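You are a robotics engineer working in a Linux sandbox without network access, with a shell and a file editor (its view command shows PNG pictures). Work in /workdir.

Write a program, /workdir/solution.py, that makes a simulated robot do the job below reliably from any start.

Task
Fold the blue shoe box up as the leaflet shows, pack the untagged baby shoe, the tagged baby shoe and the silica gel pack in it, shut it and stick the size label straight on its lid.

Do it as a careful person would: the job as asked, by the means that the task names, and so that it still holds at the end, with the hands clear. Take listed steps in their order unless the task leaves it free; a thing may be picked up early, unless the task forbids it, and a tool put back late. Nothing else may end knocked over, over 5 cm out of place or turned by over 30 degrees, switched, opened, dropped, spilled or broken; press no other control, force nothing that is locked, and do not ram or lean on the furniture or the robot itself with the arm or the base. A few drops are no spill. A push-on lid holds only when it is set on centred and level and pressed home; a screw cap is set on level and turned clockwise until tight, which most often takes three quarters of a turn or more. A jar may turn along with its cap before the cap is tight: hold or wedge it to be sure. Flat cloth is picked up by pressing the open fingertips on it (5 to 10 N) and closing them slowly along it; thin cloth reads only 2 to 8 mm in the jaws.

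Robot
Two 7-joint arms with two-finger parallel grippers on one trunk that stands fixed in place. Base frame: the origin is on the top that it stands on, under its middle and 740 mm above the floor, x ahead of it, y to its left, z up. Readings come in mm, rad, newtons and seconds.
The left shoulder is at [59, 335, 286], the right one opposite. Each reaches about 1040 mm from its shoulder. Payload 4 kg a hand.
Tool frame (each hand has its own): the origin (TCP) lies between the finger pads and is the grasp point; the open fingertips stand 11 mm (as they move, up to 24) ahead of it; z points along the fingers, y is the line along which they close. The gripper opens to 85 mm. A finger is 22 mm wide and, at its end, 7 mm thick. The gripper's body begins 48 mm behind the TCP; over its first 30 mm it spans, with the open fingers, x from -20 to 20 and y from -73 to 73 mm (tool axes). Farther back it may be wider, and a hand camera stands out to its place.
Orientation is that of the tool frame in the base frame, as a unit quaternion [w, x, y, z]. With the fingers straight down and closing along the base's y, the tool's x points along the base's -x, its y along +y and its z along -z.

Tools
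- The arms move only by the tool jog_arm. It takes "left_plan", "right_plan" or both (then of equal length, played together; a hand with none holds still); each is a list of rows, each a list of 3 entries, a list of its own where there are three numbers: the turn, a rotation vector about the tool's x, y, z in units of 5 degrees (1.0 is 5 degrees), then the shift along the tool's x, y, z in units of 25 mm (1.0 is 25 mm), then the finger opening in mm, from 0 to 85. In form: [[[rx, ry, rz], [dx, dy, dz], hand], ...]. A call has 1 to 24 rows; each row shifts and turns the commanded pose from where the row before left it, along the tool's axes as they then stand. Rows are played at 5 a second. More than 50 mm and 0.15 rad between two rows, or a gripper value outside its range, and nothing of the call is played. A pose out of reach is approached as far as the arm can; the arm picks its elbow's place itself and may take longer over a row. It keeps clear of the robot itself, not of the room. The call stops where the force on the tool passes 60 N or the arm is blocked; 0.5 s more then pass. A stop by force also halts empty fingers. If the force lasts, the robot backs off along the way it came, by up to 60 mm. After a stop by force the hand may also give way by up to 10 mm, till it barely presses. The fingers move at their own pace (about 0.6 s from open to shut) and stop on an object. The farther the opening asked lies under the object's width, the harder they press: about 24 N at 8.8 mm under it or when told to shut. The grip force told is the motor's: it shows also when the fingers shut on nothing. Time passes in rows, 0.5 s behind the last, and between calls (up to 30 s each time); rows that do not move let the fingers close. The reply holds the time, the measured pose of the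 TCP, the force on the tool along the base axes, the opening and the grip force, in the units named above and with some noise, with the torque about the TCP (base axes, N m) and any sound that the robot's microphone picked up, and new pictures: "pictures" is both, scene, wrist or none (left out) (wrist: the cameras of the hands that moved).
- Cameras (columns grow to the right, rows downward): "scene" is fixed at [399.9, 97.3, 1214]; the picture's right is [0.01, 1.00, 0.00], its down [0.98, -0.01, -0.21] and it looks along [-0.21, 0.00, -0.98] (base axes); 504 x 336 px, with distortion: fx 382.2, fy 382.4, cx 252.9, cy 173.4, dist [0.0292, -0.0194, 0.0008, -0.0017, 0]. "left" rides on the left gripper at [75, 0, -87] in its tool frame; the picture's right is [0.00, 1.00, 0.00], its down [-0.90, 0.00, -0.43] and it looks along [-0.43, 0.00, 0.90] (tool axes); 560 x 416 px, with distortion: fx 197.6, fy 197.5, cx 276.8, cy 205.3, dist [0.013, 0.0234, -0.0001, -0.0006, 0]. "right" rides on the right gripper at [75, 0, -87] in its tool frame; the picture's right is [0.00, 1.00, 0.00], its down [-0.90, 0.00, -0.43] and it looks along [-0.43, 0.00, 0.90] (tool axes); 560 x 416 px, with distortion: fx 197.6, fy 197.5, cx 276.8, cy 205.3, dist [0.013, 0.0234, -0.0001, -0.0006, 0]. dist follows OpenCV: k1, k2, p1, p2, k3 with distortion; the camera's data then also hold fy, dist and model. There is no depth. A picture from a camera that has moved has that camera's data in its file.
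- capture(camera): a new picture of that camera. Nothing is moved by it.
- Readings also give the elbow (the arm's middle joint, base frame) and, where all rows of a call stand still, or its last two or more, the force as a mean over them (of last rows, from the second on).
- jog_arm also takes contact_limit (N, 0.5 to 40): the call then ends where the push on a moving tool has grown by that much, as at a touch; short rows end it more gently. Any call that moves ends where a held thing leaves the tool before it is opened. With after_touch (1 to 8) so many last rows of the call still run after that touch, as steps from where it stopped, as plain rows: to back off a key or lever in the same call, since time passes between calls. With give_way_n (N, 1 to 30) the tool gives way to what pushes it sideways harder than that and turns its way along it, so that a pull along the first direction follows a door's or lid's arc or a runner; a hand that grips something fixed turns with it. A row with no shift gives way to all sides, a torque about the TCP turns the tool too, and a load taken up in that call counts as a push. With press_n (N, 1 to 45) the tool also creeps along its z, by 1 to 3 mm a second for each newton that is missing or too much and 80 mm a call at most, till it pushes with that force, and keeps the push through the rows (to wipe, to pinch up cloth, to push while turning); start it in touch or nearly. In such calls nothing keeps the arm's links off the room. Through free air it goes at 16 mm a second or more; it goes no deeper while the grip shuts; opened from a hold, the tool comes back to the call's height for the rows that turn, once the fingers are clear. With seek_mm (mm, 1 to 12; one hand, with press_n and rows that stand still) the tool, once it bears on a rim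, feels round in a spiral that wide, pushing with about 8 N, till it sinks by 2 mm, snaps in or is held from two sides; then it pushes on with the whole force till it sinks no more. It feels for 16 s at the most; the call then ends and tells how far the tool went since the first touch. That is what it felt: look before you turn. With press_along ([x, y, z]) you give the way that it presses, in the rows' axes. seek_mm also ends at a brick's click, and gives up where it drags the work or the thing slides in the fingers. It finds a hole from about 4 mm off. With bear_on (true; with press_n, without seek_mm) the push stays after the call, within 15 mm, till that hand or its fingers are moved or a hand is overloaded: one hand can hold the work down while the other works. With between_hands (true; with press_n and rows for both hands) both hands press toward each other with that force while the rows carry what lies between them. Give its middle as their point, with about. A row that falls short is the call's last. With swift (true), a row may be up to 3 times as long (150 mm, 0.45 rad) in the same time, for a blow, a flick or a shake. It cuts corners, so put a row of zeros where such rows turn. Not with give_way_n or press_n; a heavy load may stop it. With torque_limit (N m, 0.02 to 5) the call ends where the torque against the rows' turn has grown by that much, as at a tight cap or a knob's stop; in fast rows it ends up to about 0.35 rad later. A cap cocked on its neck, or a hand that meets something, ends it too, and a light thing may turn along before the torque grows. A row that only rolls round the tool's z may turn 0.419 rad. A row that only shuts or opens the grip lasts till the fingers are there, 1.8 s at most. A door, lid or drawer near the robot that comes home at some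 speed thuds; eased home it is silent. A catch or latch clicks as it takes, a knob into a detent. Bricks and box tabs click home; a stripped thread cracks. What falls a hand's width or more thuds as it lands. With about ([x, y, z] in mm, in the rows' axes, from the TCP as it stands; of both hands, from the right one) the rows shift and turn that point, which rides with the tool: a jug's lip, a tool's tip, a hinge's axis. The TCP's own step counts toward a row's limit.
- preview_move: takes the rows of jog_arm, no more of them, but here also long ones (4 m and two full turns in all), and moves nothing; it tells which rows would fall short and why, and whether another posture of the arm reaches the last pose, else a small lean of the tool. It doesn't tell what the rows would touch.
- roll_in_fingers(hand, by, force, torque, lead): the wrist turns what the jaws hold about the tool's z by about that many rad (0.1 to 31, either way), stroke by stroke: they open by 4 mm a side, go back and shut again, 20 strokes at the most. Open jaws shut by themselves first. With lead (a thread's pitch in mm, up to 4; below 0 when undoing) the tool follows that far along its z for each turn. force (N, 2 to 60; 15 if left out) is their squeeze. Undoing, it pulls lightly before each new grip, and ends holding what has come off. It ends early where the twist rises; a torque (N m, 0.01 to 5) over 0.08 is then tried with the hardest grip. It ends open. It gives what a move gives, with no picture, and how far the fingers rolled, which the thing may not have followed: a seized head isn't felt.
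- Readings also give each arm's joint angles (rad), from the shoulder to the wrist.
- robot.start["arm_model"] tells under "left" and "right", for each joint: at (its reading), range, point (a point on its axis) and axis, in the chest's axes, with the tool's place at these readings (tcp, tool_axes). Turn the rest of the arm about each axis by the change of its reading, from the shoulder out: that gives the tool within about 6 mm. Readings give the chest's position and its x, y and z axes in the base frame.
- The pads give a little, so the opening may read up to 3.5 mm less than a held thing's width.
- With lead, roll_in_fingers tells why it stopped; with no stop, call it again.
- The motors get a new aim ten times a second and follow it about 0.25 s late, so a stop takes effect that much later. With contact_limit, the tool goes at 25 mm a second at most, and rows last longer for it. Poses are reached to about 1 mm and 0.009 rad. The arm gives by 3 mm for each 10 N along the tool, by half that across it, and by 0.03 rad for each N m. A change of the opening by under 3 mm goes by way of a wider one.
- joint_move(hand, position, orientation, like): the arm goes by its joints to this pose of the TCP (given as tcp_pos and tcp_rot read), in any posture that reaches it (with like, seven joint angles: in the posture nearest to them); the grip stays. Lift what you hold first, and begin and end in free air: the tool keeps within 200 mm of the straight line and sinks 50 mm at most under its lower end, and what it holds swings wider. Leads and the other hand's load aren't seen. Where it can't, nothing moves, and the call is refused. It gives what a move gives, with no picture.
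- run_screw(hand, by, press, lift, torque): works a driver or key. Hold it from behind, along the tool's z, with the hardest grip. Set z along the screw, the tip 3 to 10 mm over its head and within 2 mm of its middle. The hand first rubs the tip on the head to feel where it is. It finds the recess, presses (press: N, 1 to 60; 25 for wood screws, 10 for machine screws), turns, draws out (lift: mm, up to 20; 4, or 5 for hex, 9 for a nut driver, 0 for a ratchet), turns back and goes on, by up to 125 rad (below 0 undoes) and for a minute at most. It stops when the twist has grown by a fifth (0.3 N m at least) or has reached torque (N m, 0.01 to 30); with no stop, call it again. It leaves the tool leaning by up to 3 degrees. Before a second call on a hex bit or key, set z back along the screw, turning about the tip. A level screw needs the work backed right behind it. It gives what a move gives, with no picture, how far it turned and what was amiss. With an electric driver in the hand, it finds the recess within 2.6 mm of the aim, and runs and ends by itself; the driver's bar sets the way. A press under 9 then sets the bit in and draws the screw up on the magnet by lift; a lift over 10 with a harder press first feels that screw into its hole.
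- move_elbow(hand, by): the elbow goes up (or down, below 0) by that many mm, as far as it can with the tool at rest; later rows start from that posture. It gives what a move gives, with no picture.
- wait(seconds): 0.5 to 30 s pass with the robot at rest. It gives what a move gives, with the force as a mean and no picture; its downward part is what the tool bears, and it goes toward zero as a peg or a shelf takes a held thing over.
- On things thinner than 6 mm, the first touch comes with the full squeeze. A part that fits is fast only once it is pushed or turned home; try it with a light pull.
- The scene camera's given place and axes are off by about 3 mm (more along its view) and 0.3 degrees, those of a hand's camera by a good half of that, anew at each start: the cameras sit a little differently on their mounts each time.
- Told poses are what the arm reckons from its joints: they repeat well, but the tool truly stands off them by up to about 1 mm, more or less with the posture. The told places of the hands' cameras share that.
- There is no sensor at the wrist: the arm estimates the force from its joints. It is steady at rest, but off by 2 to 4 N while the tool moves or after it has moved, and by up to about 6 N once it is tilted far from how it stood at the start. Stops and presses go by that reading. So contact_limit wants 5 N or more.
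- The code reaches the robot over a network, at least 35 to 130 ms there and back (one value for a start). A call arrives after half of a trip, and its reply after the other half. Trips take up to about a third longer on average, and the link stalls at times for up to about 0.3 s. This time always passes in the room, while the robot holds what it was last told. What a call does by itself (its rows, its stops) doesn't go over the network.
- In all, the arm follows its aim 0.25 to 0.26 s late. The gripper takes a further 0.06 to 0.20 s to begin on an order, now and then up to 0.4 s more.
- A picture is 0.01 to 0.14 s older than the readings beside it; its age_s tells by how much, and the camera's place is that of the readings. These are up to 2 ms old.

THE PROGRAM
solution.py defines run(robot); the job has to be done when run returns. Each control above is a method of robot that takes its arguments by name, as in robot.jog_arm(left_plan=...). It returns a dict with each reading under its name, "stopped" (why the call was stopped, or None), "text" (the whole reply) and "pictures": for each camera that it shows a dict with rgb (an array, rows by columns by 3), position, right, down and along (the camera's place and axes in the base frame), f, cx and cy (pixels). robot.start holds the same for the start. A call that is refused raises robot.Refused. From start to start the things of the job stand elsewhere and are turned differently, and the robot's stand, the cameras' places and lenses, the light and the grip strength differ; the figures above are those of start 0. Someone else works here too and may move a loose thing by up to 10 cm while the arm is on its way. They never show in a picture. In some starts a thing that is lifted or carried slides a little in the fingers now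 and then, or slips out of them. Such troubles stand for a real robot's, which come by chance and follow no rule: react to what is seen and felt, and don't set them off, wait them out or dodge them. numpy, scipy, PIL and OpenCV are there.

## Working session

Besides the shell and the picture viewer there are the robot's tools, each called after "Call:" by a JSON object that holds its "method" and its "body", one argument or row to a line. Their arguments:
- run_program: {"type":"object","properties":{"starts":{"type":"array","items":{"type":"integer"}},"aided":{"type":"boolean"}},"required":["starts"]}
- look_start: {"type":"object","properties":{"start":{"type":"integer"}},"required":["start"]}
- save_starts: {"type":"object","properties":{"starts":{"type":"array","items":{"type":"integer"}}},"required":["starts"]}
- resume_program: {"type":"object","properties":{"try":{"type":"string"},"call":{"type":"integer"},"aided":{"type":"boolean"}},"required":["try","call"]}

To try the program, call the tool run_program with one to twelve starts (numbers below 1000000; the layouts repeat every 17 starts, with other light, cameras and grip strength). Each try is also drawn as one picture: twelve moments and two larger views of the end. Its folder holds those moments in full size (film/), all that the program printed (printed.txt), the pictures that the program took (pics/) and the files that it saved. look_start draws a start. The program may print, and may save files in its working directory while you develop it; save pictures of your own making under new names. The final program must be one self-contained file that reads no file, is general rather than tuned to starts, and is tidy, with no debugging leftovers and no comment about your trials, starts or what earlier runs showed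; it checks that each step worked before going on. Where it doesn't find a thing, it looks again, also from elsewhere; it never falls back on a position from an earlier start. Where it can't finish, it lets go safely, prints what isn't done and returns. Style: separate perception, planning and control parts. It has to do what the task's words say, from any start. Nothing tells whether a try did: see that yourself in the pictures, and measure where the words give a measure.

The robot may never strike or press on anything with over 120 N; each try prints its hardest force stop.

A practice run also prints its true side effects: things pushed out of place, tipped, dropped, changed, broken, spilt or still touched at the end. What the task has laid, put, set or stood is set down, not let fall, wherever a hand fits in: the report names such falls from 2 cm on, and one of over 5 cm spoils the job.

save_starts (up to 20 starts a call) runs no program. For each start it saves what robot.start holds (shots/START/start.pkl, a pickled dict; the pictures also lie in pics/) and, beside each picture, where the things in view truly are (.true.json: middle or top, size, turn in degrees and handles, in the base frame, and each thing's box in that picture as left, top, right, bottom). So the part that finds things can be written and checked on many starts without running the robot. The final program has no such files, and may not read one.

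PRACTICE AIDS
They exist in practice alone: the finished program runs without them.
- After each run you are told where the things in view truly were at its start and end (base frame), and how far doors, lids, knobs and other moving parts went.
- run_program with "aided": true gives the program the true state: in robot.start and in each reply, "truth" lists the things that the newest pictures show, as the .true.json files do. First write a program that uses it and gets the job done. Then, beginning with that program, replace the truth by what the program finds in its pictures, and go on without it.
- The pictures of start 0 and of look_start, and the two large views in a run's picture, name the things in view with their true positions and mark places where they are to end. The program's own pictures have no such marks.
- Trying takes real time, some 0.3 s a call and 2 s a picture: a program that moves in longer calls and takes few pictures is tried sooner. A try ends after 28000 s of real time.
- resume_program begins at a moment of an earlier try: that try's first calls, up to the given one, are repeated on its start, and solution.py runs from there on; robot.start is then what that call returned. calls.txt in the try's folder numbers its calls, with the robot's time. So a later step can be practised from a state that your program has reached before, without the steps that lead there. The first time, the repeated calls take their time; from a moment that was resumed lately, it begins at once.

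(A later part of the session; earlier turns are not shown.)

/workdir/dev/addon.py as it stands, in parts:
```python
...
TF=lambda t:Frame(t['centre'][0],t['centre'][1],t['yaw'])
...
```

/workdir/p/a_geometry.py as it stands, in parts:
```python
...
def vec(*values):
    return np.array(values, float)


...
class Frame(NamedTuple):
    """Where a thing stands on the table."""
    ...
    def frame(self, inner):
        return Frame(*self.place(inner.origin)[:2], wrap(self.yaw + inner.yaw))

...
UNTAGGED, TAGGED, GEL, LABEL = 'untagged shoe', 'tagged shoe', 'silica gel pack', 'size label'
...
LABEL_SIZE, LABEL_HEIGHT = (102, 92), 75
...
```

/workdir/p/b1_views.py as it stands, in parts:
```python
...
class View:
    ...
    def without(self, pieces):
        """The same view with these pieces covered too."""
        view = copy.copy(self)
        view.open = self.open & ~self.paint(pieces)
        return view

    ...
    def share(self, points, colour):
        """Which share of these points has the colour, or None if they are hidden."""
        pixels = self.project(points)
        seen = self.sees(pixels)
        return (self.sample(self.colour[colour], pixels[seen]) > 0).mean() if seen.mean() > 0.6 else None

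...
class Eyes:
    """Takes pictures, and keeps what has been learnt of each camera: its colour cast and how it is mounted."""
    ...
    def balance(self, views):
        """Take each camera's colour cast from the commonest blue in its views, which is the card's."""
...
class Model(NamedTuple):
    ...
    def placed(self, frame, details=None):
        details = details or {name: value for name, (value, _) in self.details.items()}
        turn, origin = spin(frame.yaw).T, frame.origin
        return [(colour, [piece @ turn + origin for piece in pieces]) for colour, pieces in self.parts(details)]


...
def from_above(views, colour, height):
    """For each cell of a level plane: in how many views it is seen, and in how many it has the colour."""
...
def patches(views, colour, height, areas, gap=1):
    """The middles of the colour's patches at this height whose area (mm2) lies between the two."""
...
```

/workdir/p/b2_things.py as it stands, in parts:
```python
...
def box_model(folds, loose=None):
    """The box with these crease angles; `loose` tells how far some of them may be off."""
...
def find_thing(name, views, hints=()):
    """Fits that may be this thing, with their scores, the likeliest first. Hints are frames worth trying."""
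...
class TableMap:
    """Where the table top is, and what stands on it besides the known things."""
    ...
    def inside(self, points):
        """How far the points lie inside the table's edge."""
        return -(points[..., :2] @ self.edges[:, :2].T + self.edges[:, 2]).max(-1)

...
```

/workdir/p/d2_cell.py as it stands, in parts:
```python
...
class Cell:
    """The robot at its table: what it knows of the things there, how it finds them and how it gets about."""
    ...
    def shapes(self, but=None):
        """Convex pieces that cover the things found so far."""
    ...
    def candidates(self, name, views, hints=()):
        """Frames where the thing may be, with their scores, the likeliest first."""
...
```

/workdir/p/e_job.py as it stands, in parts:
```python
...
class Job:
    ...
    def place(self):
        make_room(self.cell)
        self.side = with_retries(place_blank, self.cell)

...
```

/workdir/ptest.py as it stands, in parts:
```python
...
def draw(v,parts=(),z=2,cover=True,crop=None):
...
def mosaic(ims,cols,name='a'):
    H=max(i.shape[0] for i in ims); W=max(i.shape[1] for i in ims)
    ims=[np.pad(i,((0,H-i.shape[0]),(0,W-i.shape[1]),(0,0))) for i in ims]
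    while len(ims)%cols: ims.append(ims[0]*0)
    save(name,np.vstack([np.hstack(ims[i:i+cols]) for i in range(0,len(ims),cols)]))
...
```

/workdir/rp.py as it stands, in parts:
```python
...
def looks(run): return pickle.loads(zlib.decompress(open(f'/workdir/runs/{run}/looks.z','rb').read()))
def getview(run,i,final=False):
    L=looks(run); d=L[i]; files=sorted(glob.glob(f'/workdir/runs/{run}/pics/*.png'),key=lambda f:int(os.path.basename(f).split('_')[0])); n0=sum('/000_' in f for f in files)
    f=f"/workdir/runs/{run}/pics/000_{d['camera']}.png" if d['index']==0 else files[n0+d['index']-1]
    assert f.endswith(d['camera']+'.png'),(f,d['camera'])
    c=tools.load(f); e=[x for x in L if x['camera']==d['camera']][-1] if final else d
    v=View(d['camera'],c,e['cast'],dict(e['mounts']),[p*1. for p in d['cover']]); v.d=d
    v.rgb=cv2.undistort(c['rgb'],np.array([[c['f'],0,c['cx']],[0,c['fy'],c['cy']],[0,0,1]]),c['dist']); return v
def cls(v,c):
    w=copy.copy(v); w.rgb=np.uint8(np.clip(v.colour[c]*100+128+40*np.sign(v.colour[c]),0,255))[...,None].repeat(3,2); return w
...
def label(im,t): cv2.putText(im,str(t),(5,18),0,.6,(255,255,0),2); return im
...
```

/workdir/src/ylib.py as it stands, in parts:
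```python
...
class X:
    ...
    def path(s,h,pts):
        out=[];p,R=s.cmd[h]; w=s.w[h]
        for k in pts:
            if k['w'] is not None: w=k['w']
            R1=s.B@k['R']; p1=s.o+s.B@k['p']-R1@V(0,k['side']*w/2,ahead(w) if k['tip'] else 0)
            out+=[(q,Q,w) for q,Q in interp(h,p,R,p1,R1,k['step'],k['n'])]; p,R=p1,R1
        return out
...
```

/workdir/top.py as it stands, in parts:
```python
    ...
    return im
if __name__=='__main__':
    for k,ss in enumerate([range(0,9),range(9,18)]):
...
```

```bash
cd /workdir; grep -v "^   ? " runs/070_start133/log.txt | sed -n '/== 10/,$p' | cut -c1-200 | head -70; grep -H "TROUBLE\|PACKED.*False\|LOST" runs/070*/log.txt | cut -c1-220
```

```text
== 10 stick the label on call 316 t647
  PLAN choose_label_hold (('left', 0, 25), ('left', 0, 35), np.float64(0.0)) 0s
 317 t653 come_to> 23 l [136. -41. 163.] r31 j-0.9/-1.2 el176 r [ 400. -600.  330.] r1 j0.1/0.2 el14
  TRUE right [-0.9  0.1  1. ] 0.00
  SEE#104 size label True (array([ 205.3,  -90.9, -126.1]), array([ 1.1, -0. , -0.1])) ([206.0, -90.0, 75.0], -126.0, 0)
 319 t655 come_to> 1 l [136. -40. 163.] r31 j-0.9/-1.2 el176 r [ 400. -600.  330.] r1 j0.1/0.2 el15
 320 t656 peel_label 2 l e[-0.5  0.5  2. ] F[0. 0. 8.] w32.7 r46
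  NEAR#105 size label q0.72 n156 [ 0.3 -0.5  0.2] [-1.1  0.   0.1]
 323 t662 peel_label 20 l e[-1.  -2.9 -4. ] F[ -7.  -6. -10.] w0.3 r35
 351 t725 peel_label 1 l e[0.1 0.5 0.2] F[-1. -0.  2.] w0.3 r34
 354 t729 peel_label 1 l e[-0.4  0.1 -0.8] F[-1.  1.  2.] w0.3 r34
 356 t732 peel_label 1 l e[-0.2  0.6 -0.8] F[-1.  1.  2.] w0.3 r34
 358 t734 peel_label 1 l e[-0.7  0.3 -0.8] F[-0.  1.  2.] w0.3 r33
 360 t736 peel_label 1 l e[-0.3  0.8 -0.4] F[-0.  0.  1.] w0.3 r33
 376 t760 peel_label 1 l e[ 0.  -0.2 -0.2] F[-1.  1.  1.] w0.3 r33
 378 t763 peel_label 1 l e[0.5 0.1 0.2] F[-1.  1.  1.] w0.3 r32
 386 t774 peel_label 1 l e[-0.2 -0.3  0.3] F[0. 1. 1.] w0.3 r32
 398 t792 peel_label 1 l e[ 0.   0.2 -0.7] F[0. 0. 2.] w0.3 r32
 401 t796 peel_label 1 l e[-0.4 -0.1 -0.1] F[ 0. -0.  1.] w0.3 r32
  TROUBLE Trouble('the label did not come off the feeder') ['peel_label']
  state#106 {'lbe': 90, 'back': 86, 'lt': 84, 'li': 95, 'flap': 84, 'rbe': 90, 'lo': 90, 'rw': 89, 'lid': 96, 'lw': 89, 'rt': 80, 'ro': 90, 'ri': 100, 'front': 90}
 537 t1009 let_go 13 l e[-0.2  0.6 -0.8] F[ 0. -0.  1.] w54.0 r10
  PLAN choose_label_hold (('left', 0, 25), ('left', 0, 35), np.float64(0.0)) 0s
 538 t1010 come_to> 2 l [136. -40. 163.] r31 j-0.9/-1.2 el168 r [ 400. -600.  330.] r1 j0.1/0.2 el15
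  SEE#109 size label False False ([108.0, -17.0, 102.0], -126.0, 92)
 540 t1014 close_view> 11 l [205. -91. 216.] r55 j-0.6/-1.0 el156 r [ 400. -600.  330.] r1 j0.1/0.2 el15
  SEE#110 size label False False ([163.0, -119.0, 172.0], 37.0, 93)
 542 t1018 view_from> 13 l [300. 330. 420.] r-16 j-1.0/-0.7 el84 r [ 300. -330.  420.] r2 j-0.2/-0.1 el13
  TRUE right [1.1 0.6 0.1] 0.00
 546 t1027 close_view> 24 l [462. 552. 197.] r127 j-0.5/-0.6 el71 r [ 400. -600.  330.] r1 j0.1/0.1 el11
  SEE#114 size label False False ([483.0, 600.0, 160.0], -141.0, 92)
 548 t1031 close_view> 13 l [-32. 723. 216.] r123 j-0.0/-0.1 el12 r [ 400. -600.  330.] r1 j0.1/0.1 el11
  TRUE left [1.4 0.7 0.9] 0.00
  SEE#115 size label False False ([-56.0, 756.0, 174.0], -98.0, 96)
 550 t1034 close_view> 8 l [196. 910. 216.] r110 j-0.1/-0.3 el41 r [ 400. -600.  330.] r1 j0.1/0.1 el11
  TRUE left [ 1.3 -0.3 -0.4] 0.00
  SEE#116 size label False False ([207.0, 951.0, 172.0], -94.0, 95)
 552 t1040 view_from> 19 l [330. 560. 330.] r13 j-0.9/-1.1 el72 r [ 330. -560.  330.] r1 j0.1/0.2 el5
 556 t1050 close_view> 19 l [462. 552. 197.] r125 j-0.5/-0.6 el71 r [ 400. -600.  330.] r1 j0.1/0.2 el12
  TRUE left [-1.8 -0.4 -0.4] 0.00
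  SEE#120 size label False False ([480.0, 597.0, 160.0], -155.0, 90)
 558 t1055 close_view> 13 l [-32. 723. 216.] r123 j-0.0/-0.1 el13 r [ 400. -600.  330.] r1 j0.1/0.2 el12
  SEE#121 size label False False ([-58.0, 754.0, 174.0], -99.0, 96)
 560 t1058 close_view> 8 l [195. 910. 216.] r109 j-0.1/-0.2 el37 r [ 400. -600.  330.] r1 j0.1/0.2 el12
  SEE#122 size label False False ([203.0, 951.0, 173.0], -105.0, 94)
 562 t1064 view_from> 17 l [520. 330. 350.] r142 j-0.4/-0.7 el72 r [ 520. -330.  350.] r-125 j0.2/0.3 el27
  TRUE right [0. 0. 0.] 0.36
 566 t1075 close_view> 14 l [642. 152. 211.] r93 j-0.4/-0.8 el117 r [ 400. -600.  330.] r1 j0.1/0.2 el13
  TRUE right [-0.7 -0.2 -1.1] 0.00
  SEE#126 size label False False ([671.0, 120.0, 166.0], 131.0, 103)
 568 t1080 close_view> 18 r [ 276. -332.  216.] r2 j-0.2/-0.2 el8 l [400. 600. 330.] r25 j-0.7/-1.1 el135
  SEE#127 size label False False ([418.0, 562.0, 286.0], 122.0, 95)
 570 t1085 view_from> 13 l [120. 650. 330.] r-83 j-1.0/-2.0 el322 r [ 120. -650.  330.] r113 j1.8/1.4 el151
 575 t1094 begin_afresh> 13 r [ 400. -600.  330.] r-16 j2.5/2.3 el78
  UNWIND right begin_afresh [ 1.8 -0.4  2.3  1.5  0.3  1.4 -0.3] [-0.6  0.3  0.2  1.4 -0.   1.4  0. ]
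 578 t1104 close_view> 10 l [433. 875. 211.] r-66 j-0.4/-1.3 el191 r [ 400. -600.  330.] r1 j0.1/0.2 el11
  SEE#131 size label False False ([397.0, 857.0, 162.0], -5.0, 86)
 580 t1108 close_view> 7 l [408. 885. 211.] r-25 j-0.5/-1.3 el210 r [ 400. -600.  330.] r1 j0.1/0.2 el11
  SEE#132 size label False False ([408.0, 848.0, 160.0], 48.0, 97)
 582 t1114 view_from> 23 l [420. 170. 330.] r143 j-0.8/-1.1 el106 r [ 420. -170.  330.] r-120 j0.2/0.3 el19
  TRUE right [ 0.8 -0.5 -0.8] 0.00
 586 t1125 close_view> 11 l [549. 201. 197.] r162 j-0.5/-0.7 el118 r [ 400. -600.  330.] r0 j0.1/0.1 el9
  SEE#136 size label False False ([602.0, 201.0, 168.0], 173.0, 105)
  TIGHT close_view travel left reach -21 at 23/28 [397. 911. 360.] [733. 109. 165.] roll 165 at 23
 589 t1133 close_view> 28 l [397. 911. 211.] r165 j-0.1/-0.4 el52 r [ 400. -600.  330.] r1 j0.1/0.1 el8
  SEE#137 size label False False ([372.0, 945.0, 163.0], -132.0, 92)
  TROUBLE Trouble('the size label was not found') ['peel_label', 'come_to', 'search']
  state#138 {}
 594 t1141 let_go 13 l e[-1.6 -0.1  0.3] F[ 0. -0.  0.] w84.9 r164
  PLAN choose_label_hold (('left', 0, 25), ('left', 0, 35), np.float64(0.0)) 0s
runs/070_start122/log.txt:  TROUBLE OutOfReach('a pose was out of reach of the left hand') ['find', 'survey', 'search', 'close_view', 'travel_alone', 'travel', '_travel', 'fly', '<lambda>', '_', 'play']
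runs/070_start123/log.txt:  TROUBLE OutOfReach('a pose was out of reach of the left hand') ['find', 'survey', 'search', 'close_view', 'travel_alone', 'travel', '_travel', 'fly', '<lambda>', '_', 'play']
runs/070_start133/log.txt:  TROUBLE Trouble('the untagged shoe is no longer where it was') ['pack', 'pick_up', '<lambda>', '_', 'expect_unmoved']
runs/070_start133/log.txt:  TROUBLE Trouble('the label did not come off the feeder') ['peel_label']
runs/070_start133/log.txt:  TROUBLE Trouble('the size label was not found') ['peel_label', 'come_to', 'search']
runs/070_start133/log.txt:  TROUBLE Trouble('the size label was not found') ['label', 'with_retries', 'peel_label', 'come_to', 'search']
```

```bash
cd /workdir; cat ptest.py | head -50; cat > /tmp/l1.py <<'E'
import sys; sys.path.insert(0,'/workdir')
from rp import *
ims=[]
for run,ids in (('070_start122',[0,3,6,9,14]),('070_start123',[3,14])):
    for i in ids:
        v=getview(run,i); print(run,i,v.camera,'cast %.2f'%v.d['cast'])
        if run.endswith('123') and i==14 or run.endswith('122') and i in(3,6,9):
            ims+=[label(draw(v),i),label(draw(cls(v,'white')),'white'),label(draw(cls(v,'grey')),'grey')]
mosaic(ims,3)
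E
python /tmp/l1.py
```

```text
import sys,time,json,glob,os; sys.path.insert(0,'/workdir')
import tools; from tools import save
import numpy as np
np.set_printoptions(precision=2,suppress=True,linewidth=200)
src=''.join(open('/workdir/p/'+f).read() for f in sorted(os.listdir('/workdir/p')) if f[0] in 'abc')
exec(src)
from mock import things
def handway(c,w):
    # tool pose from camera data
    Rc=np.array([c['right'],c['down'],c['along']]).T; Tc=np.array([[0,1,0],[-.9026,0,-.4305],[-.4305,0,.9026]]).T
    R=Rc@Tc.T; return Way(c['position']-R@vec(75,0,-87),R,w)
BASES=[capsule(vec(60,s*330,0),vec(60,s*330,330),50) for s in (1,-1)]+[capsule(vec(0,0,0),vec(0,0,100),45),capsule(vec(0,0,100),vec(-125,0,600),25),brick((-100,62),(-25,25),(90,108))]
def views(files,widths,mounts=None,casts=None):
    mounts={} if mounts is None else mounts; casts={} if casts is None else casts; out=[]
    for f,w in zip(files,widths):
        c=tools.load(f); n=f[:-4].split('_')[-1]
        v=View(n,c,casts.get(n,0),mounts,BASES+(hand_shape(handway(c,w)) if n!='scene' else [])); v.file=f
        v.rgb=cv2.undistort(c['rgb'],np.array([[c['f'],0,c['cx']],[0,c['fy'],c['cy']],[0,0,1]]),c['dist']); out.append(v)
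    E=Eyes(None); E.balance(out[:7]); [setattr(v,'colour',v.classes(E.casts.get(v.camera,0))) for v in out]
    return out
def survey(s):
    f=sorted(glob.glob(f'/workdir/runs/055_start{s}/pics/*.png')); return views(f,[85]*7+[50]*4),json.load(open(f'/workdir/runs/055_start{s}/truth.json'))
TF=lambda t:Frame(*t['centre'][:2],t['yaw'])
def draw(v,parts=(),z=2,cover=True,crop=None):
    im=v.rgb.copy()
    if cover: im[~v.open]=im[~v.open]*.5+(0,90,0)
    im=cv2.resize(im,None,fx=z,fy=z,interpolation=cv2.INTER_CUBIC)
    for col,pieces in parts:
        a,b,sh,n,e,f=v.outline(pieces,col,3); C=np.vstack(pieces); m=v.project(C[a]*(1-sh)+C[b]*sh)
        for p,q,k in zip(m,e,f):
            cv2.circle(im,tuple(np.int32((p+.5)*z*8-4)),6,(0,255,0) if k and norm(p-q)<1.6 else (255,0,0),-1,shift=3)
    if crop is not None:
        c=v.project(vec(*crop[:3])); im=cv2.getRectSubPix(im,(crop[3],crop[3]),tuple(map(float,np.clip((c+.5)*z,0,5000))))
    return im
def mosaic(ims,cols,name='a'):
    H=max(i.shape[0] for i in ims); W=max(i.shape[1] for i in ims)
    ims=[np.pad(i,((0,H-i.shape[0]),(0,W-i.shape[1]),(0,0))) for i in ims]
    while len(ims)%cols: ims.append(ims[0]*0)
    save(name,np.vstack([np.hstack(ims[i:i+cols]) for i in range(0,len(ims),cols)]))
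import pickle
_survey=survey
def survey(s):
    V,T=_survey(s)
    if os.path.exists('/workdir/mounts.pkl'): V[0].mounts.update(pickle.load(open('/workdir/mounts.pkl','rb'))[s])
    return V,T
def rect(v,F,xr,yr,z,s,step=20):
    X,Y=np.meshgrid(np.arange(*xr,1/s),np.arange(yr[1],yr[0],-1/s)); uv=v.project(F.place(np.dstack([X,Y,X*0+z]))).astype('f4')
    return tools.grid(cv2.remap(v.rgb,uv[...,0],uv[...,1],cv2.INTER_CUBIC),xr,yr,s,step)
TN={UNTAGGED:'untagged baby shoe',TAGGED:'tagged baby shoe',GEL:'silica gel pack',LABEL:'size label'}
def known_pieces(B,things):
070_start122 0 scene cast 0.00
070_start122 3 left cast 0.00
070_start122 6 left cast -0.07
070_start122 9 left cast -0.07
070_start122 14 right cast -0.05
070_start123 3 left cast 0.00
070_start123 14 left cast 0.03
```

View /workdir/v/a.png

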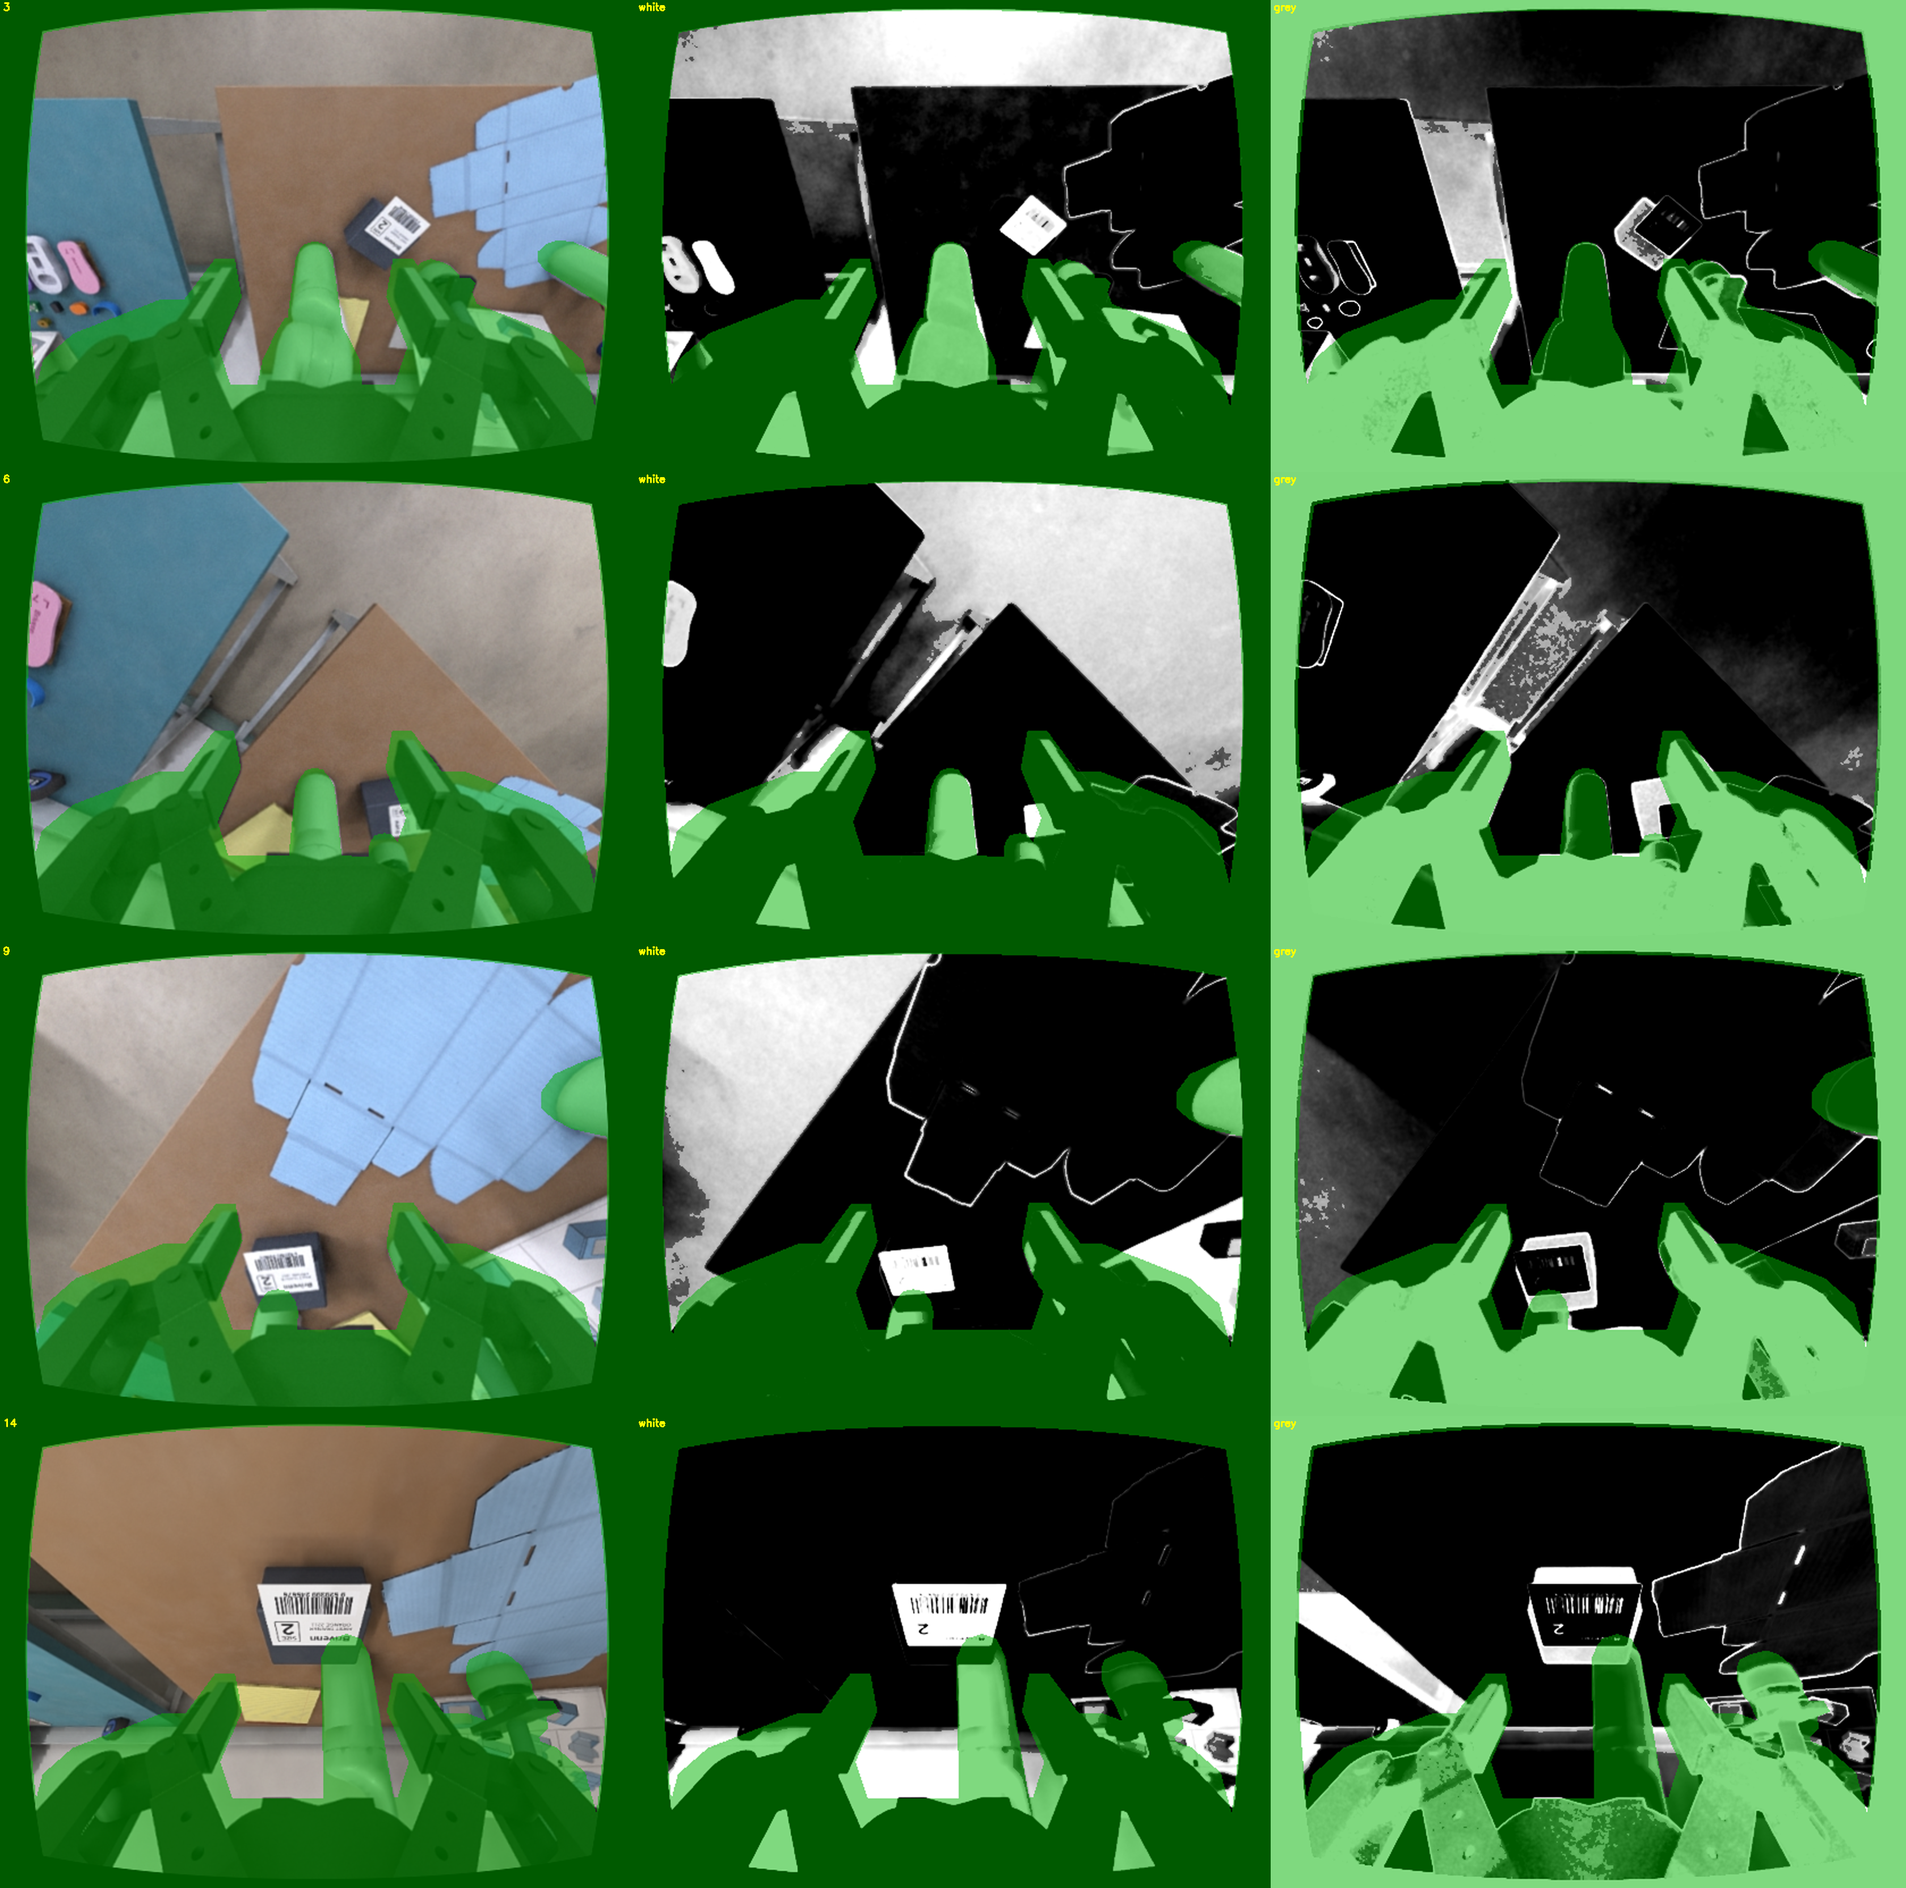

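```bash
cd /workdir; cat > /tmp/l2.py <<'E'
import sys; sys.path.insert(0,'/workdir')
from rp import *
def cellfor(run,i):
    d=looks(run)[i]; c=Cell.__new__(Cell); c.box=Frame(*d['box']); c.things={k:Frame(*f) for k,f in d['things'].items()}; c.packed={}; c.loads={}; c.folds={}
    V=[getview(run,k) for k in range(11)]
    for v in V: v.mounts=dict(d['mounts'])
    E=Eyes(None); E.balance(V); c.table=TableMap(V,box_model({}).placed(c.box)[0][1]); return c,V,d
if __name__=='__main__':
  for run in ('070_start122','070_start123'):
    c,V,d=cellfor(run,14); T=TF(d['truth']['size label']); print(run,T)
    top=vec(*itertools.product(range(-45, 46, 15), (58, 70, 82), (LABEL_HEIGHT,)))
    for nm,W in (('all',V),('close',[getview(run,14)])):
        W=[v.without(c.shapes(but=LABEL)) for v in W]
        print(nm,'patches',patches(W,'white',75,(2500,16000)))
        for f,s in find_thing(LABEL,W,[T]): print('  ',vec(*f.frame),'q%.2f n%d s%.2f'%(f.quality,f.support,s),'inside %.0f'%c.table.inside(f.frame.origin),[v.share(f.frame.place(top),'grey') for v in W])
    print(c.candidates(LABEL,V))
    print('close',c.candidates(LABEL,[getview(run,14)],[T]))
E
python /tmp/l2.py
```

```text
070_start122 Frame(x=185.0, y=157.0, yaw=53.0)
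all patches [array([-238.91,  148.61]), array([ 83.22, 956.46]), array([ 88.32, 878.28]), array([ 34.64, 624.47])]
   [185.43 157.43  53.07] q0.82 n449 s1.00 inside 264 [np.float64(1.0), None, None, np.float64(1.0), None, np.float64(1.0), np.float64(1.0), None, np.float64(1.0), None, None]
   [-194.72  172.    -94.73] q0.40 n104 s0.59 inside 105 [np.float64(0.9523809523809523), None, None, np.float64(0.0), None, np.float64(0.9047619047619048), None, None, np.float64(0.8571428571428571), None, None]
   [111.98 919.68   4.21] q0.36 n34 s0.34 inside -402 [None, None, None, None, None, None, None, None, None, None, None]
   [111.98 919.64   4.19] q0.36 n34 s0.34 inside -402 [None, None, None, None, None, None, None, None, None, None, None]
   [-16.48 598.86 169.14] q0.49 n19 s0.25 inside -81 [None, None, None, None, None, None, None, None, None, None, None]
close patches [array([ 209.15, -885.15])]
   [ 241.42 -871.46  -90.  ] q0.23 n33 s0.21 inside -51 [None]
   [185. 157.  53.] q0.00 n0 s0.00 inside 264 [None]
[(Frame(x=np.float64(172.77961900650806), y=np.float64(-757.2772667647182), yaw=np.float64(-95.93847788829783)), np.float64(0.6428571428571429)), (Frame(x=np.float64(-194.71761588819624), y=np.float64(172.0048199505036), yaw=np.float64(-94.73219311472263)), np.float64(0.5897416000620781))]
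close []
070_start123 Frame(x=256.0, y=393.0, yaw=90.0)
all patches [array([-203.83,   63.42]), array([256.95, 391.39]), array([ 879.23, -799.55]), array([-263.52, -506.02])]
   [257.5  392.29  90.43] q0.89 n337 s1.00 inside 192 [None, None, None, np.float64(1.0), None, None, np.float64(1.0), None, np.float64(1.0), np.float64(1.0), None]
   [257.51 392.29  90.43] q0.89 n337 s1.00 inside 192 [None, None, None, np.float64(1.0), None, None, np.float64(1.0), None, np.float64(1.0), np.float64(1.0), None]
   [-219.51   54.85 -175.78] q0.39 n36 s0.38 inside 80 [None, None, None, None, None, None, None, None, None, None, None]
   [ 941.95 -879.57 -173.69] q0.60 n9 s0.15 inside -534 [None, None, None, None, None, None, None, None, None, None, None]
   [-318.85 -500.2   106.01] q0.25 n3 s0.02 inside -19 [None, None, None, None, None, None, None, None, None, None, None]
close patches [array([258.1 , 394.92])]
   [257.32 392.53  90.01] q0.99 n116 s0.71 inside 192 [None]
   [257.32 392.53  90.01] q0.99 n116 s0.71 inside 192 [None]
[(Frame(x=np.float64(257.50362872123213), y=np.float64(392.2854506096845), yaw=np.float64(90.42966807401808)), 1), (Frame(x=np.float64(-219.51436326123886), y=np.float64(54.85206945263022), yaw=np.float64(-175.77973640502103)), np.float64(0.38284296348812474))]
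close [(Frame(x=np.float64(257.3248620253284), y=np.float64(392.5321531608775), yaw=np.float64(90.01356206294292)), 0.7142857142857143), (Frame(x=np.float64(257.3227548791272), y=np.float64(392.5328669375809), yaw=np.float64(90.01347515526527)), 0.7142857142857143)]
```

```bash
cd /workdir; for f in runs/069*/log.txt runs/070*/log.txt; do echo "$f"; sed -n '/== 10/,$p' $f | grep "peel_label" | grep -v TROUBLE | awk 'NR<=2{print "   " $0} {l[NR]=$0} END{print "   n=" NR; print "   " l[NR-1]}' | cut -c1-110; done 2>&1 | head -130; sed -n '/^def peel_label/,/^def come_to_dab/p' p/e_job.py; sed -n 318,335p runs/070_start133/calls.txt | cut -c1-250
```

```text
runs/069_start102/log.txt
   n=0
   
runs/069_start103/log.txt
    272 t584 peel_label 2 l e[ 0.6  0.7 -0.9] F[ 2.  1. -3.] w32.5 r138
    275 t590 peel_label 20 l e[-0.1  2.2 -4.6] F[ -0.   2. -12.] w0.3 r140
   n=20
    348 t750 peel_label 2 l e[ 0.6  0.9 -0.2] F[ 2.  1. -2.] w0.3 r144
runs/069_start104/log.txt
    248 t525 peel_label 2 l e[0.3 0.7 0.8] F[1. 0. 1.] w32.4 r101
    251 t531 peel_label 20 l e[-0.3  3.  -4.1] F[ -2.   4. -15.] w0.4 r102
   n=19
    314 t657 peel_label 1 l e[0.9 0.2 0.3] F[ 0. -0. -2.] w0.4 r109
runs/069_start107/log.txt
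    274 t578 peel_label 2 l e[-0.4 -0.7  0.4] F[-1. -4.  4.] w32.4 r69
    277 t584 peel_label 20 l e[-0.7  2.2 -4.1] F[ -2.   4. -12.] w0.4 r68
   n=22
    332 t656 peel_label 1 l e[-0.7 -0.6  0.2] F[-0. -2.  0.] w0.4 r64
runs/069_start110/log.txt
    258 t534 peel_label 2 l e[ 0.2  0.5 -0.5] F[ 1. -1.  1.] w32.0 r107
    261 t540 peel_label 20 l e[-2.8  4.  -5.7] F[ -5.   4. -11.] w0.4 r108
   n=19
    307 t602 peel_label 1 l e[ 0.2  0.9 -0.3] F[ 1. -2. -1.] w0.4 r107
runs/069_start111/log.txt
    292 t580 peel_label 2 l e[-0.3 -0.4 -0.1] F[-3.  0.  1.] w32.5 r100
    295 t586 peel_label 19 l e[ 1.9  2.1 -5.4] F[  1.   3. -15.] w0.3 r101
   n=19
    345 t652 peel_label 1 l e[0.2 0.1 0.2] F[-1.  0.  1.] w0.3 r102
runs/069_start112/log.txt
    261 t574 peel_label 2 l e[ 0.6  0.3 -0.1] F[1. 2. 3.] w31.7 r109
    264 t580 peel_label 19 l e[ 0.5  3.2 -4.9] F[ -2.   6. -12.] w0.5 r110
   n=18
    306 t638 peel_label 1 l e[0.4 0.3 0.2] F[0. 1. 3.] w0.5 r115
runs/069_start113/log.txt
    261 t545 peel_label 2 l e[0.4 1.1 0.2] F[3. 2. 1.] w32.0 r96
    264 t551 peel_label 19 l e[ 2.1  3.  -5.1] F[  1.   3. -13.] w0.5 r97
   n=17
    328 t695 peel_label 2 l e[0.7 1.  0.5] F[2. 1. 1.] w0.5 r98
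runs/069_start114/log.txt
    279 t606 peel_label 2 l e[ 0.2  0.2 -0. ] F[ 1. -1.  3.] w31.6 r78
    282 t612 peel_label 19 l e[-1.3  3.2 -5.5] F[  1.   4. -11.] w0.3 r79
   n=20
    345 t733 peel_label 1 l e[-0.6  0.4 -0.3] F[ 1. -1.  2.] w0.3 r79
runs/069_start115/log.txt
    262 t553 peel_label 2 l e[ 0.2 -0.9  0.2] F[-0.  1.  1.] w32.5 r103
    265 t559 peel_label 20 l e[ 1.8  2.  -5. ] F[  1.   6. -14.] w0.3 r103
   n=21
    322 t641 peel_label 1 l e[ 0.9 -0.4 -0.1] F[ 0.  1. -1.] w0.3 r106
runs/069_start116/log.txt
    338 t792 peel_label 2 l e[0.1 0.3 1.8] F[-0. -0.  4.] w32.1 r47
    341 t798 peel_label 20 l e[-0.8 -3.7 -4.1] F[ -6.  -5. -13.] w0.3 r36
   n=40
    450 t995 peel_label 1 l e[ 0.  -0.5 -0.3] F[-0. -1. -1.] w0.3 r21
runs/069_start118/log.txt
    266 t543 peel_label 2 l e[0.7 0.9 1.1] F[ 1. -1. -0.] w32.3 r84
    269 t549 peel_label 19 l e[-1.7  2.1 -5.2] F[ -0.   0. -14.] w0.3 r84
   n=18
    307 t600 peel_label 1 l e[0.2 1.2 1. ] F[ 3. -0. -2.] w0.3 r85
runs/070_start119/log.txt
    274 t582 peel_label 2 l e[ 0.3 -0.4 -0. ] F[-3.  2. -1.] w32.3 r61
    277 t587 peel_label 19 l e[ 0.4  2.8 -5.7] F[ -2.   4. -13.] w0.3 r60
   n=17
    314 t637 peel_label 2 l e[ 0.1 -0.4  0.7] F[-2.  0. -0.] w0.3 r57
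runs/070_start120/log.txt
    273 t591 peel_label 2 l e[ 0.7 -0.8 -0.6] F[-2. -1. -0.] w32.5 r-26
    276 t598 peel_label 20 l e[-0.8  3.5 -5. ] F[ -6.   6. -11.] w0.5 r-23
   n=19
    343 t704 peel_label 2 l e[-0.4  0.3 -0.6] F[-1. -0. -2.] w0.5 r-20
runs/070_start121/log.txt
    248 t505 peel_label 2 l e[ 0.4  0.5 -1.4] F[2. 2. 2.] w32.4 r101
    251 t511 peel_label 19 l e[-1.1  3.3 -6.3] F[ -0.   6. -14.] w0.5 r102
   n=20
    309 t603 peel_label 1 l e[-0.2  1.  -1.3] F[4. 2. 0.] w0.5 r109
runs/070_start122/log.txt
   n=0
   
runs/070_start123/log.txt
   n=0
   
runs/070_start124/log.txt
    266 t554 peel_label 2 l e[-0.4  0.3 -0.5] F[ 2. -3.  2.] w31.6 r85
    269 t559 peel_label 19 l e[-0.9  3.1 -5.4] F[  2.   1. -12.] w0.3 r84
   n=22
    326 t635 peel_label 1 l e[-0.4  0.3 -0.6] F[ 4. -1.  0.] w0.3 r76
runs/070_start125/log.txt
    249 t508 peel_label 2 l e[0.4 1.2 0.1] F[-1. -2. -1.] w31.5 r65
    252 t514 peel_label 20 l e[-1.1  3.1 -6.1] F[  0.   2. -13.] w0.4 r65
   n=22
    320 t637 peel_label 1 l e[-0.1  0.6  0.1] F[-0. -1. -2.] w0.4 r63
runs/070_start126/log.txt
    248 t508 peel_label 2 l e[ 0.5 -0.4 -0.1] F[-1.  2. -2.] w32.4 r106
    251 t514 peel_label 20 l e[-1.2  2.6 -5.3] F[ -4.   7. -15.] w0.4 r107
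   n=18
    318 t663 peel_label 1 l e[-0.3 -0.4 -0.9] F[-2.  3. -3.] w0.4 r107
runs/070_start127/log.txt
    259 t521 peel_label 2 l e[0.3 0.1 0.1] F[1. 3. 0.] w31.7 r93
    262 t526 peel_label 19 l e[-3.2  3.4 -4.5] F[ -8.   7. -11.] w0.3 r94
   n=19
    301 t578 peel_label 2 l e[-1.   0.3  0.7] F[-2.  2. -1.] w0.3 r92
runs/070_start129/log.txt
    264 t556 peel_label 2 l e[1.  1.1 0.3] F[-1. -0.  3.] w32.0 r109
    267 t563 peel_label 20 l e[ 1.2  2.9 -4.7] F[ -1.   3. -11.] w0.4 r111
   n=18
    309 t620 peel_label 1 l e[ 0.9  1.1 -0.2] F[-1.  0.  1.] w0.4 r116
runs/070_start133/log.txt
    320 t656 peel_label 2 l e[-0.5  0.5  2. ] F[0. 0. 8.] w32.7 r46
    323 t662 peel_label 20 l e[-1.  -2.9 -4. ] F[ -7.  -6. -10.] w0.3 r35
   n=12
    398 t792 peel_label 1 l e[ 0.   0.2 -0.7] F[0. 0. 2.] w0.3 r32
runs/070_start134/log.txt
    239 t494 peel_label 2 l e[ 0.1  1.1 -0.8] F[-1.  1. -3.] w31.5 r106
    242 t500 peel_label 20 l e[ 0.4  3.5 -5.5] F[ -0.   5. -15.] w0.5 r107
   n=18
    290 t565 peel_label 1 l e[-0.5  0.4 -0.5] F[-0.  1. -4.] w0.5 r110
def peel_label(cell):
    """Take the label by its free edge and pull it off the feeder, gently enough to leave the feeder standing."""
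    arms = cell.arms
    hold = come_to(cell, LABEL, lambda frame: choose_label_hold(frame, cell.box, cell.around(LABEL))[0])
    hand, frame = hold.hand, cell.things[LABEL]
    arms.move(frame, {hand: hold.take()[:1]})
    cell.expect_unmoved(LABEL, hand)
    arms.wait(0.5)
    at_rest, z, hardest = arms.force(hand)[2], 92, 0
    arms.move(frame, {hand: [*hold.take()[1:], hold.peeled(z)]})
    for count in range(200):
        arms.wait(1 if count < 20 or z > 92 else 4)
        pull = at_rest - arms.force(hand)[2]
        hardest = max(hardest, pull)
        if pull < 6.5:
            z += min(6, (8 - pull) / 2)
            arms.move(frame, {hand: [hold.peeled(z)]}, carrying=True)
        if z > 150 or z > 125 and hardest < 3.5:
            break
    if hardest < 3.5 or z <= 150:
        raise Trouble('the label did not come off the feeder')
    arms.move(frame, {hand: [hold.lower_finger(-20, 185)]}, carrying=True)
    cell.loads[hand] = hold.load()
    return hold


def come_to_dab(cell, hand, frame, choices, width, down_too):
318 653.2 s capture
319 654.8 s jog_arm
320 655.8 s jog_arm
321 655.8 s capture
322 657.0 s wait
323 661.5 s jog_arm
324 663.1 s wait
325 664.6 s wait
326 666.2 s wait
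327 667.8 s wait
328 669.3 s wait
329 670.9 s wait
330 672.4 s wait
331 674.0 s wait
332 675.5 s wait
333 677.1 s wait
334 678.7 s wait
335 680.2 s wait
```

```bash
cd /workdir; nproc; cat > /tmp/l3.py <<'E'
import sys; sys.path.insert(0,'/workdir'); sys.path.insert(0,'/tmp')
from l2 import *
c,V,d=cellfor('070_start122',14)
W=[v.without(c.shapes(but=LABEL)) for v in V]
seen,col=from_above(W,'white',75)
im=np.uint8(np.dstack([(col>0.45*seen)*255,np.minimum(seen*30,255),col*0]))[::-1,::-1]
s2,c2=from_above(W,'grey',75)
im2=np.uint8(np.dstack([(c2>0.45*s2)*255,np.minimum(s2*30,255),col*0]))[::-1,::-1]
mosaic([cv2.resize(i,None,fx=2.5,fy=2.5,interpolation=0) for i in (im,im2)],2)
E
python /tmp/l3.py; sed -n '/    def candidates/,/    def look_at_box/p' p/d2_cell.py
```

```text
2
    def candidates(self, name, views, hints=()):
        """Frames where the thing may be, with their scores, the likeliest first."""
        views = [view.without(self.shapes(but=name)) for view in views]
        found = find_thing(name, views, hints)
        for view in reversed(views[-8:]) if len(views) > 1 else ():
            if all(score < 0.6 for _, score in found):
                found = sorted(found + find_thing(name, [view]), key=lambda entry: -entry[1])
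        return [(each.frame, score) for each, score in found
                if score > (0.2 if self.table.inside(each.frame.origin) > -40 else SURE)]

    def recognise(self, name, view, hint):
        """Note the thing's frame if the view surely shows it near the hint."""
        for frame, score in self.candidates(name, [view], [hint]):
            if score > SURE and norm(frame.origin - hint.origin) < 130:
                turned = name == GEL and abs(wrap(frame.yaw - hint.yaw)) > 90
                self.things[name] = frame.frame(Frame(0, 0, 180 * turned))
                return True
        return False

    def expect_unmoved(self, name, hand):
        """A last look, from just before the thing."""
        found = fit([self.eyes.view(hand)], thing_model(name), self.things[name], slack=8)
        if found.quality < 0.45 or norm(found.frame.origin - self.things[name].origin) > 10:
            raise Trouble(f'the {name} is no longer where it was')

    def expect_packed(self, name, grasp):
        frame = self.box.frame(grasp.slot)
        if not (lies_in_box(name, frame, self.eyes.view(grasp.hand))
                or lies_in_box(name, frame, self.close_view(frame.origin + (0, 0, 25), 200))):
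            raise Trouble(f'the {name} is not seen in the box')

    def search(self, name, views=()):
        """Look closely where the thing was last seen or where the views suggest it, then from elsewhere."""
        views, hints = list(views), [self.things[name]] if name in self.things else []
        for place in (*LOOKOUTS, None):
            hints += [frame for frame, _ in (self.candidates(name, views)[:2] if views else ())]
            for _ in range(3):
                if hints:
                    hint = hints.pop(0)
                    close = self.close_view(hint.origin + (0, 0, LABEL_HEIGHT if name == LABEL else 25))
                    if self.recognise(name, close, hint):
                        return
                    hints[:0] = [frame for frame, score in self.candidates(name, [close])[:1]
                                 if score > 0.5 and norm(frame.origin - hint.origin) > 25]
            if place is not None:
                views, hints = views[-6:] + self.view_from(place), []
        raise Trouble(f'the {name} was not found')

    def look_at_box(self, doubts=None, cameras=HANDS, slack=8):
```

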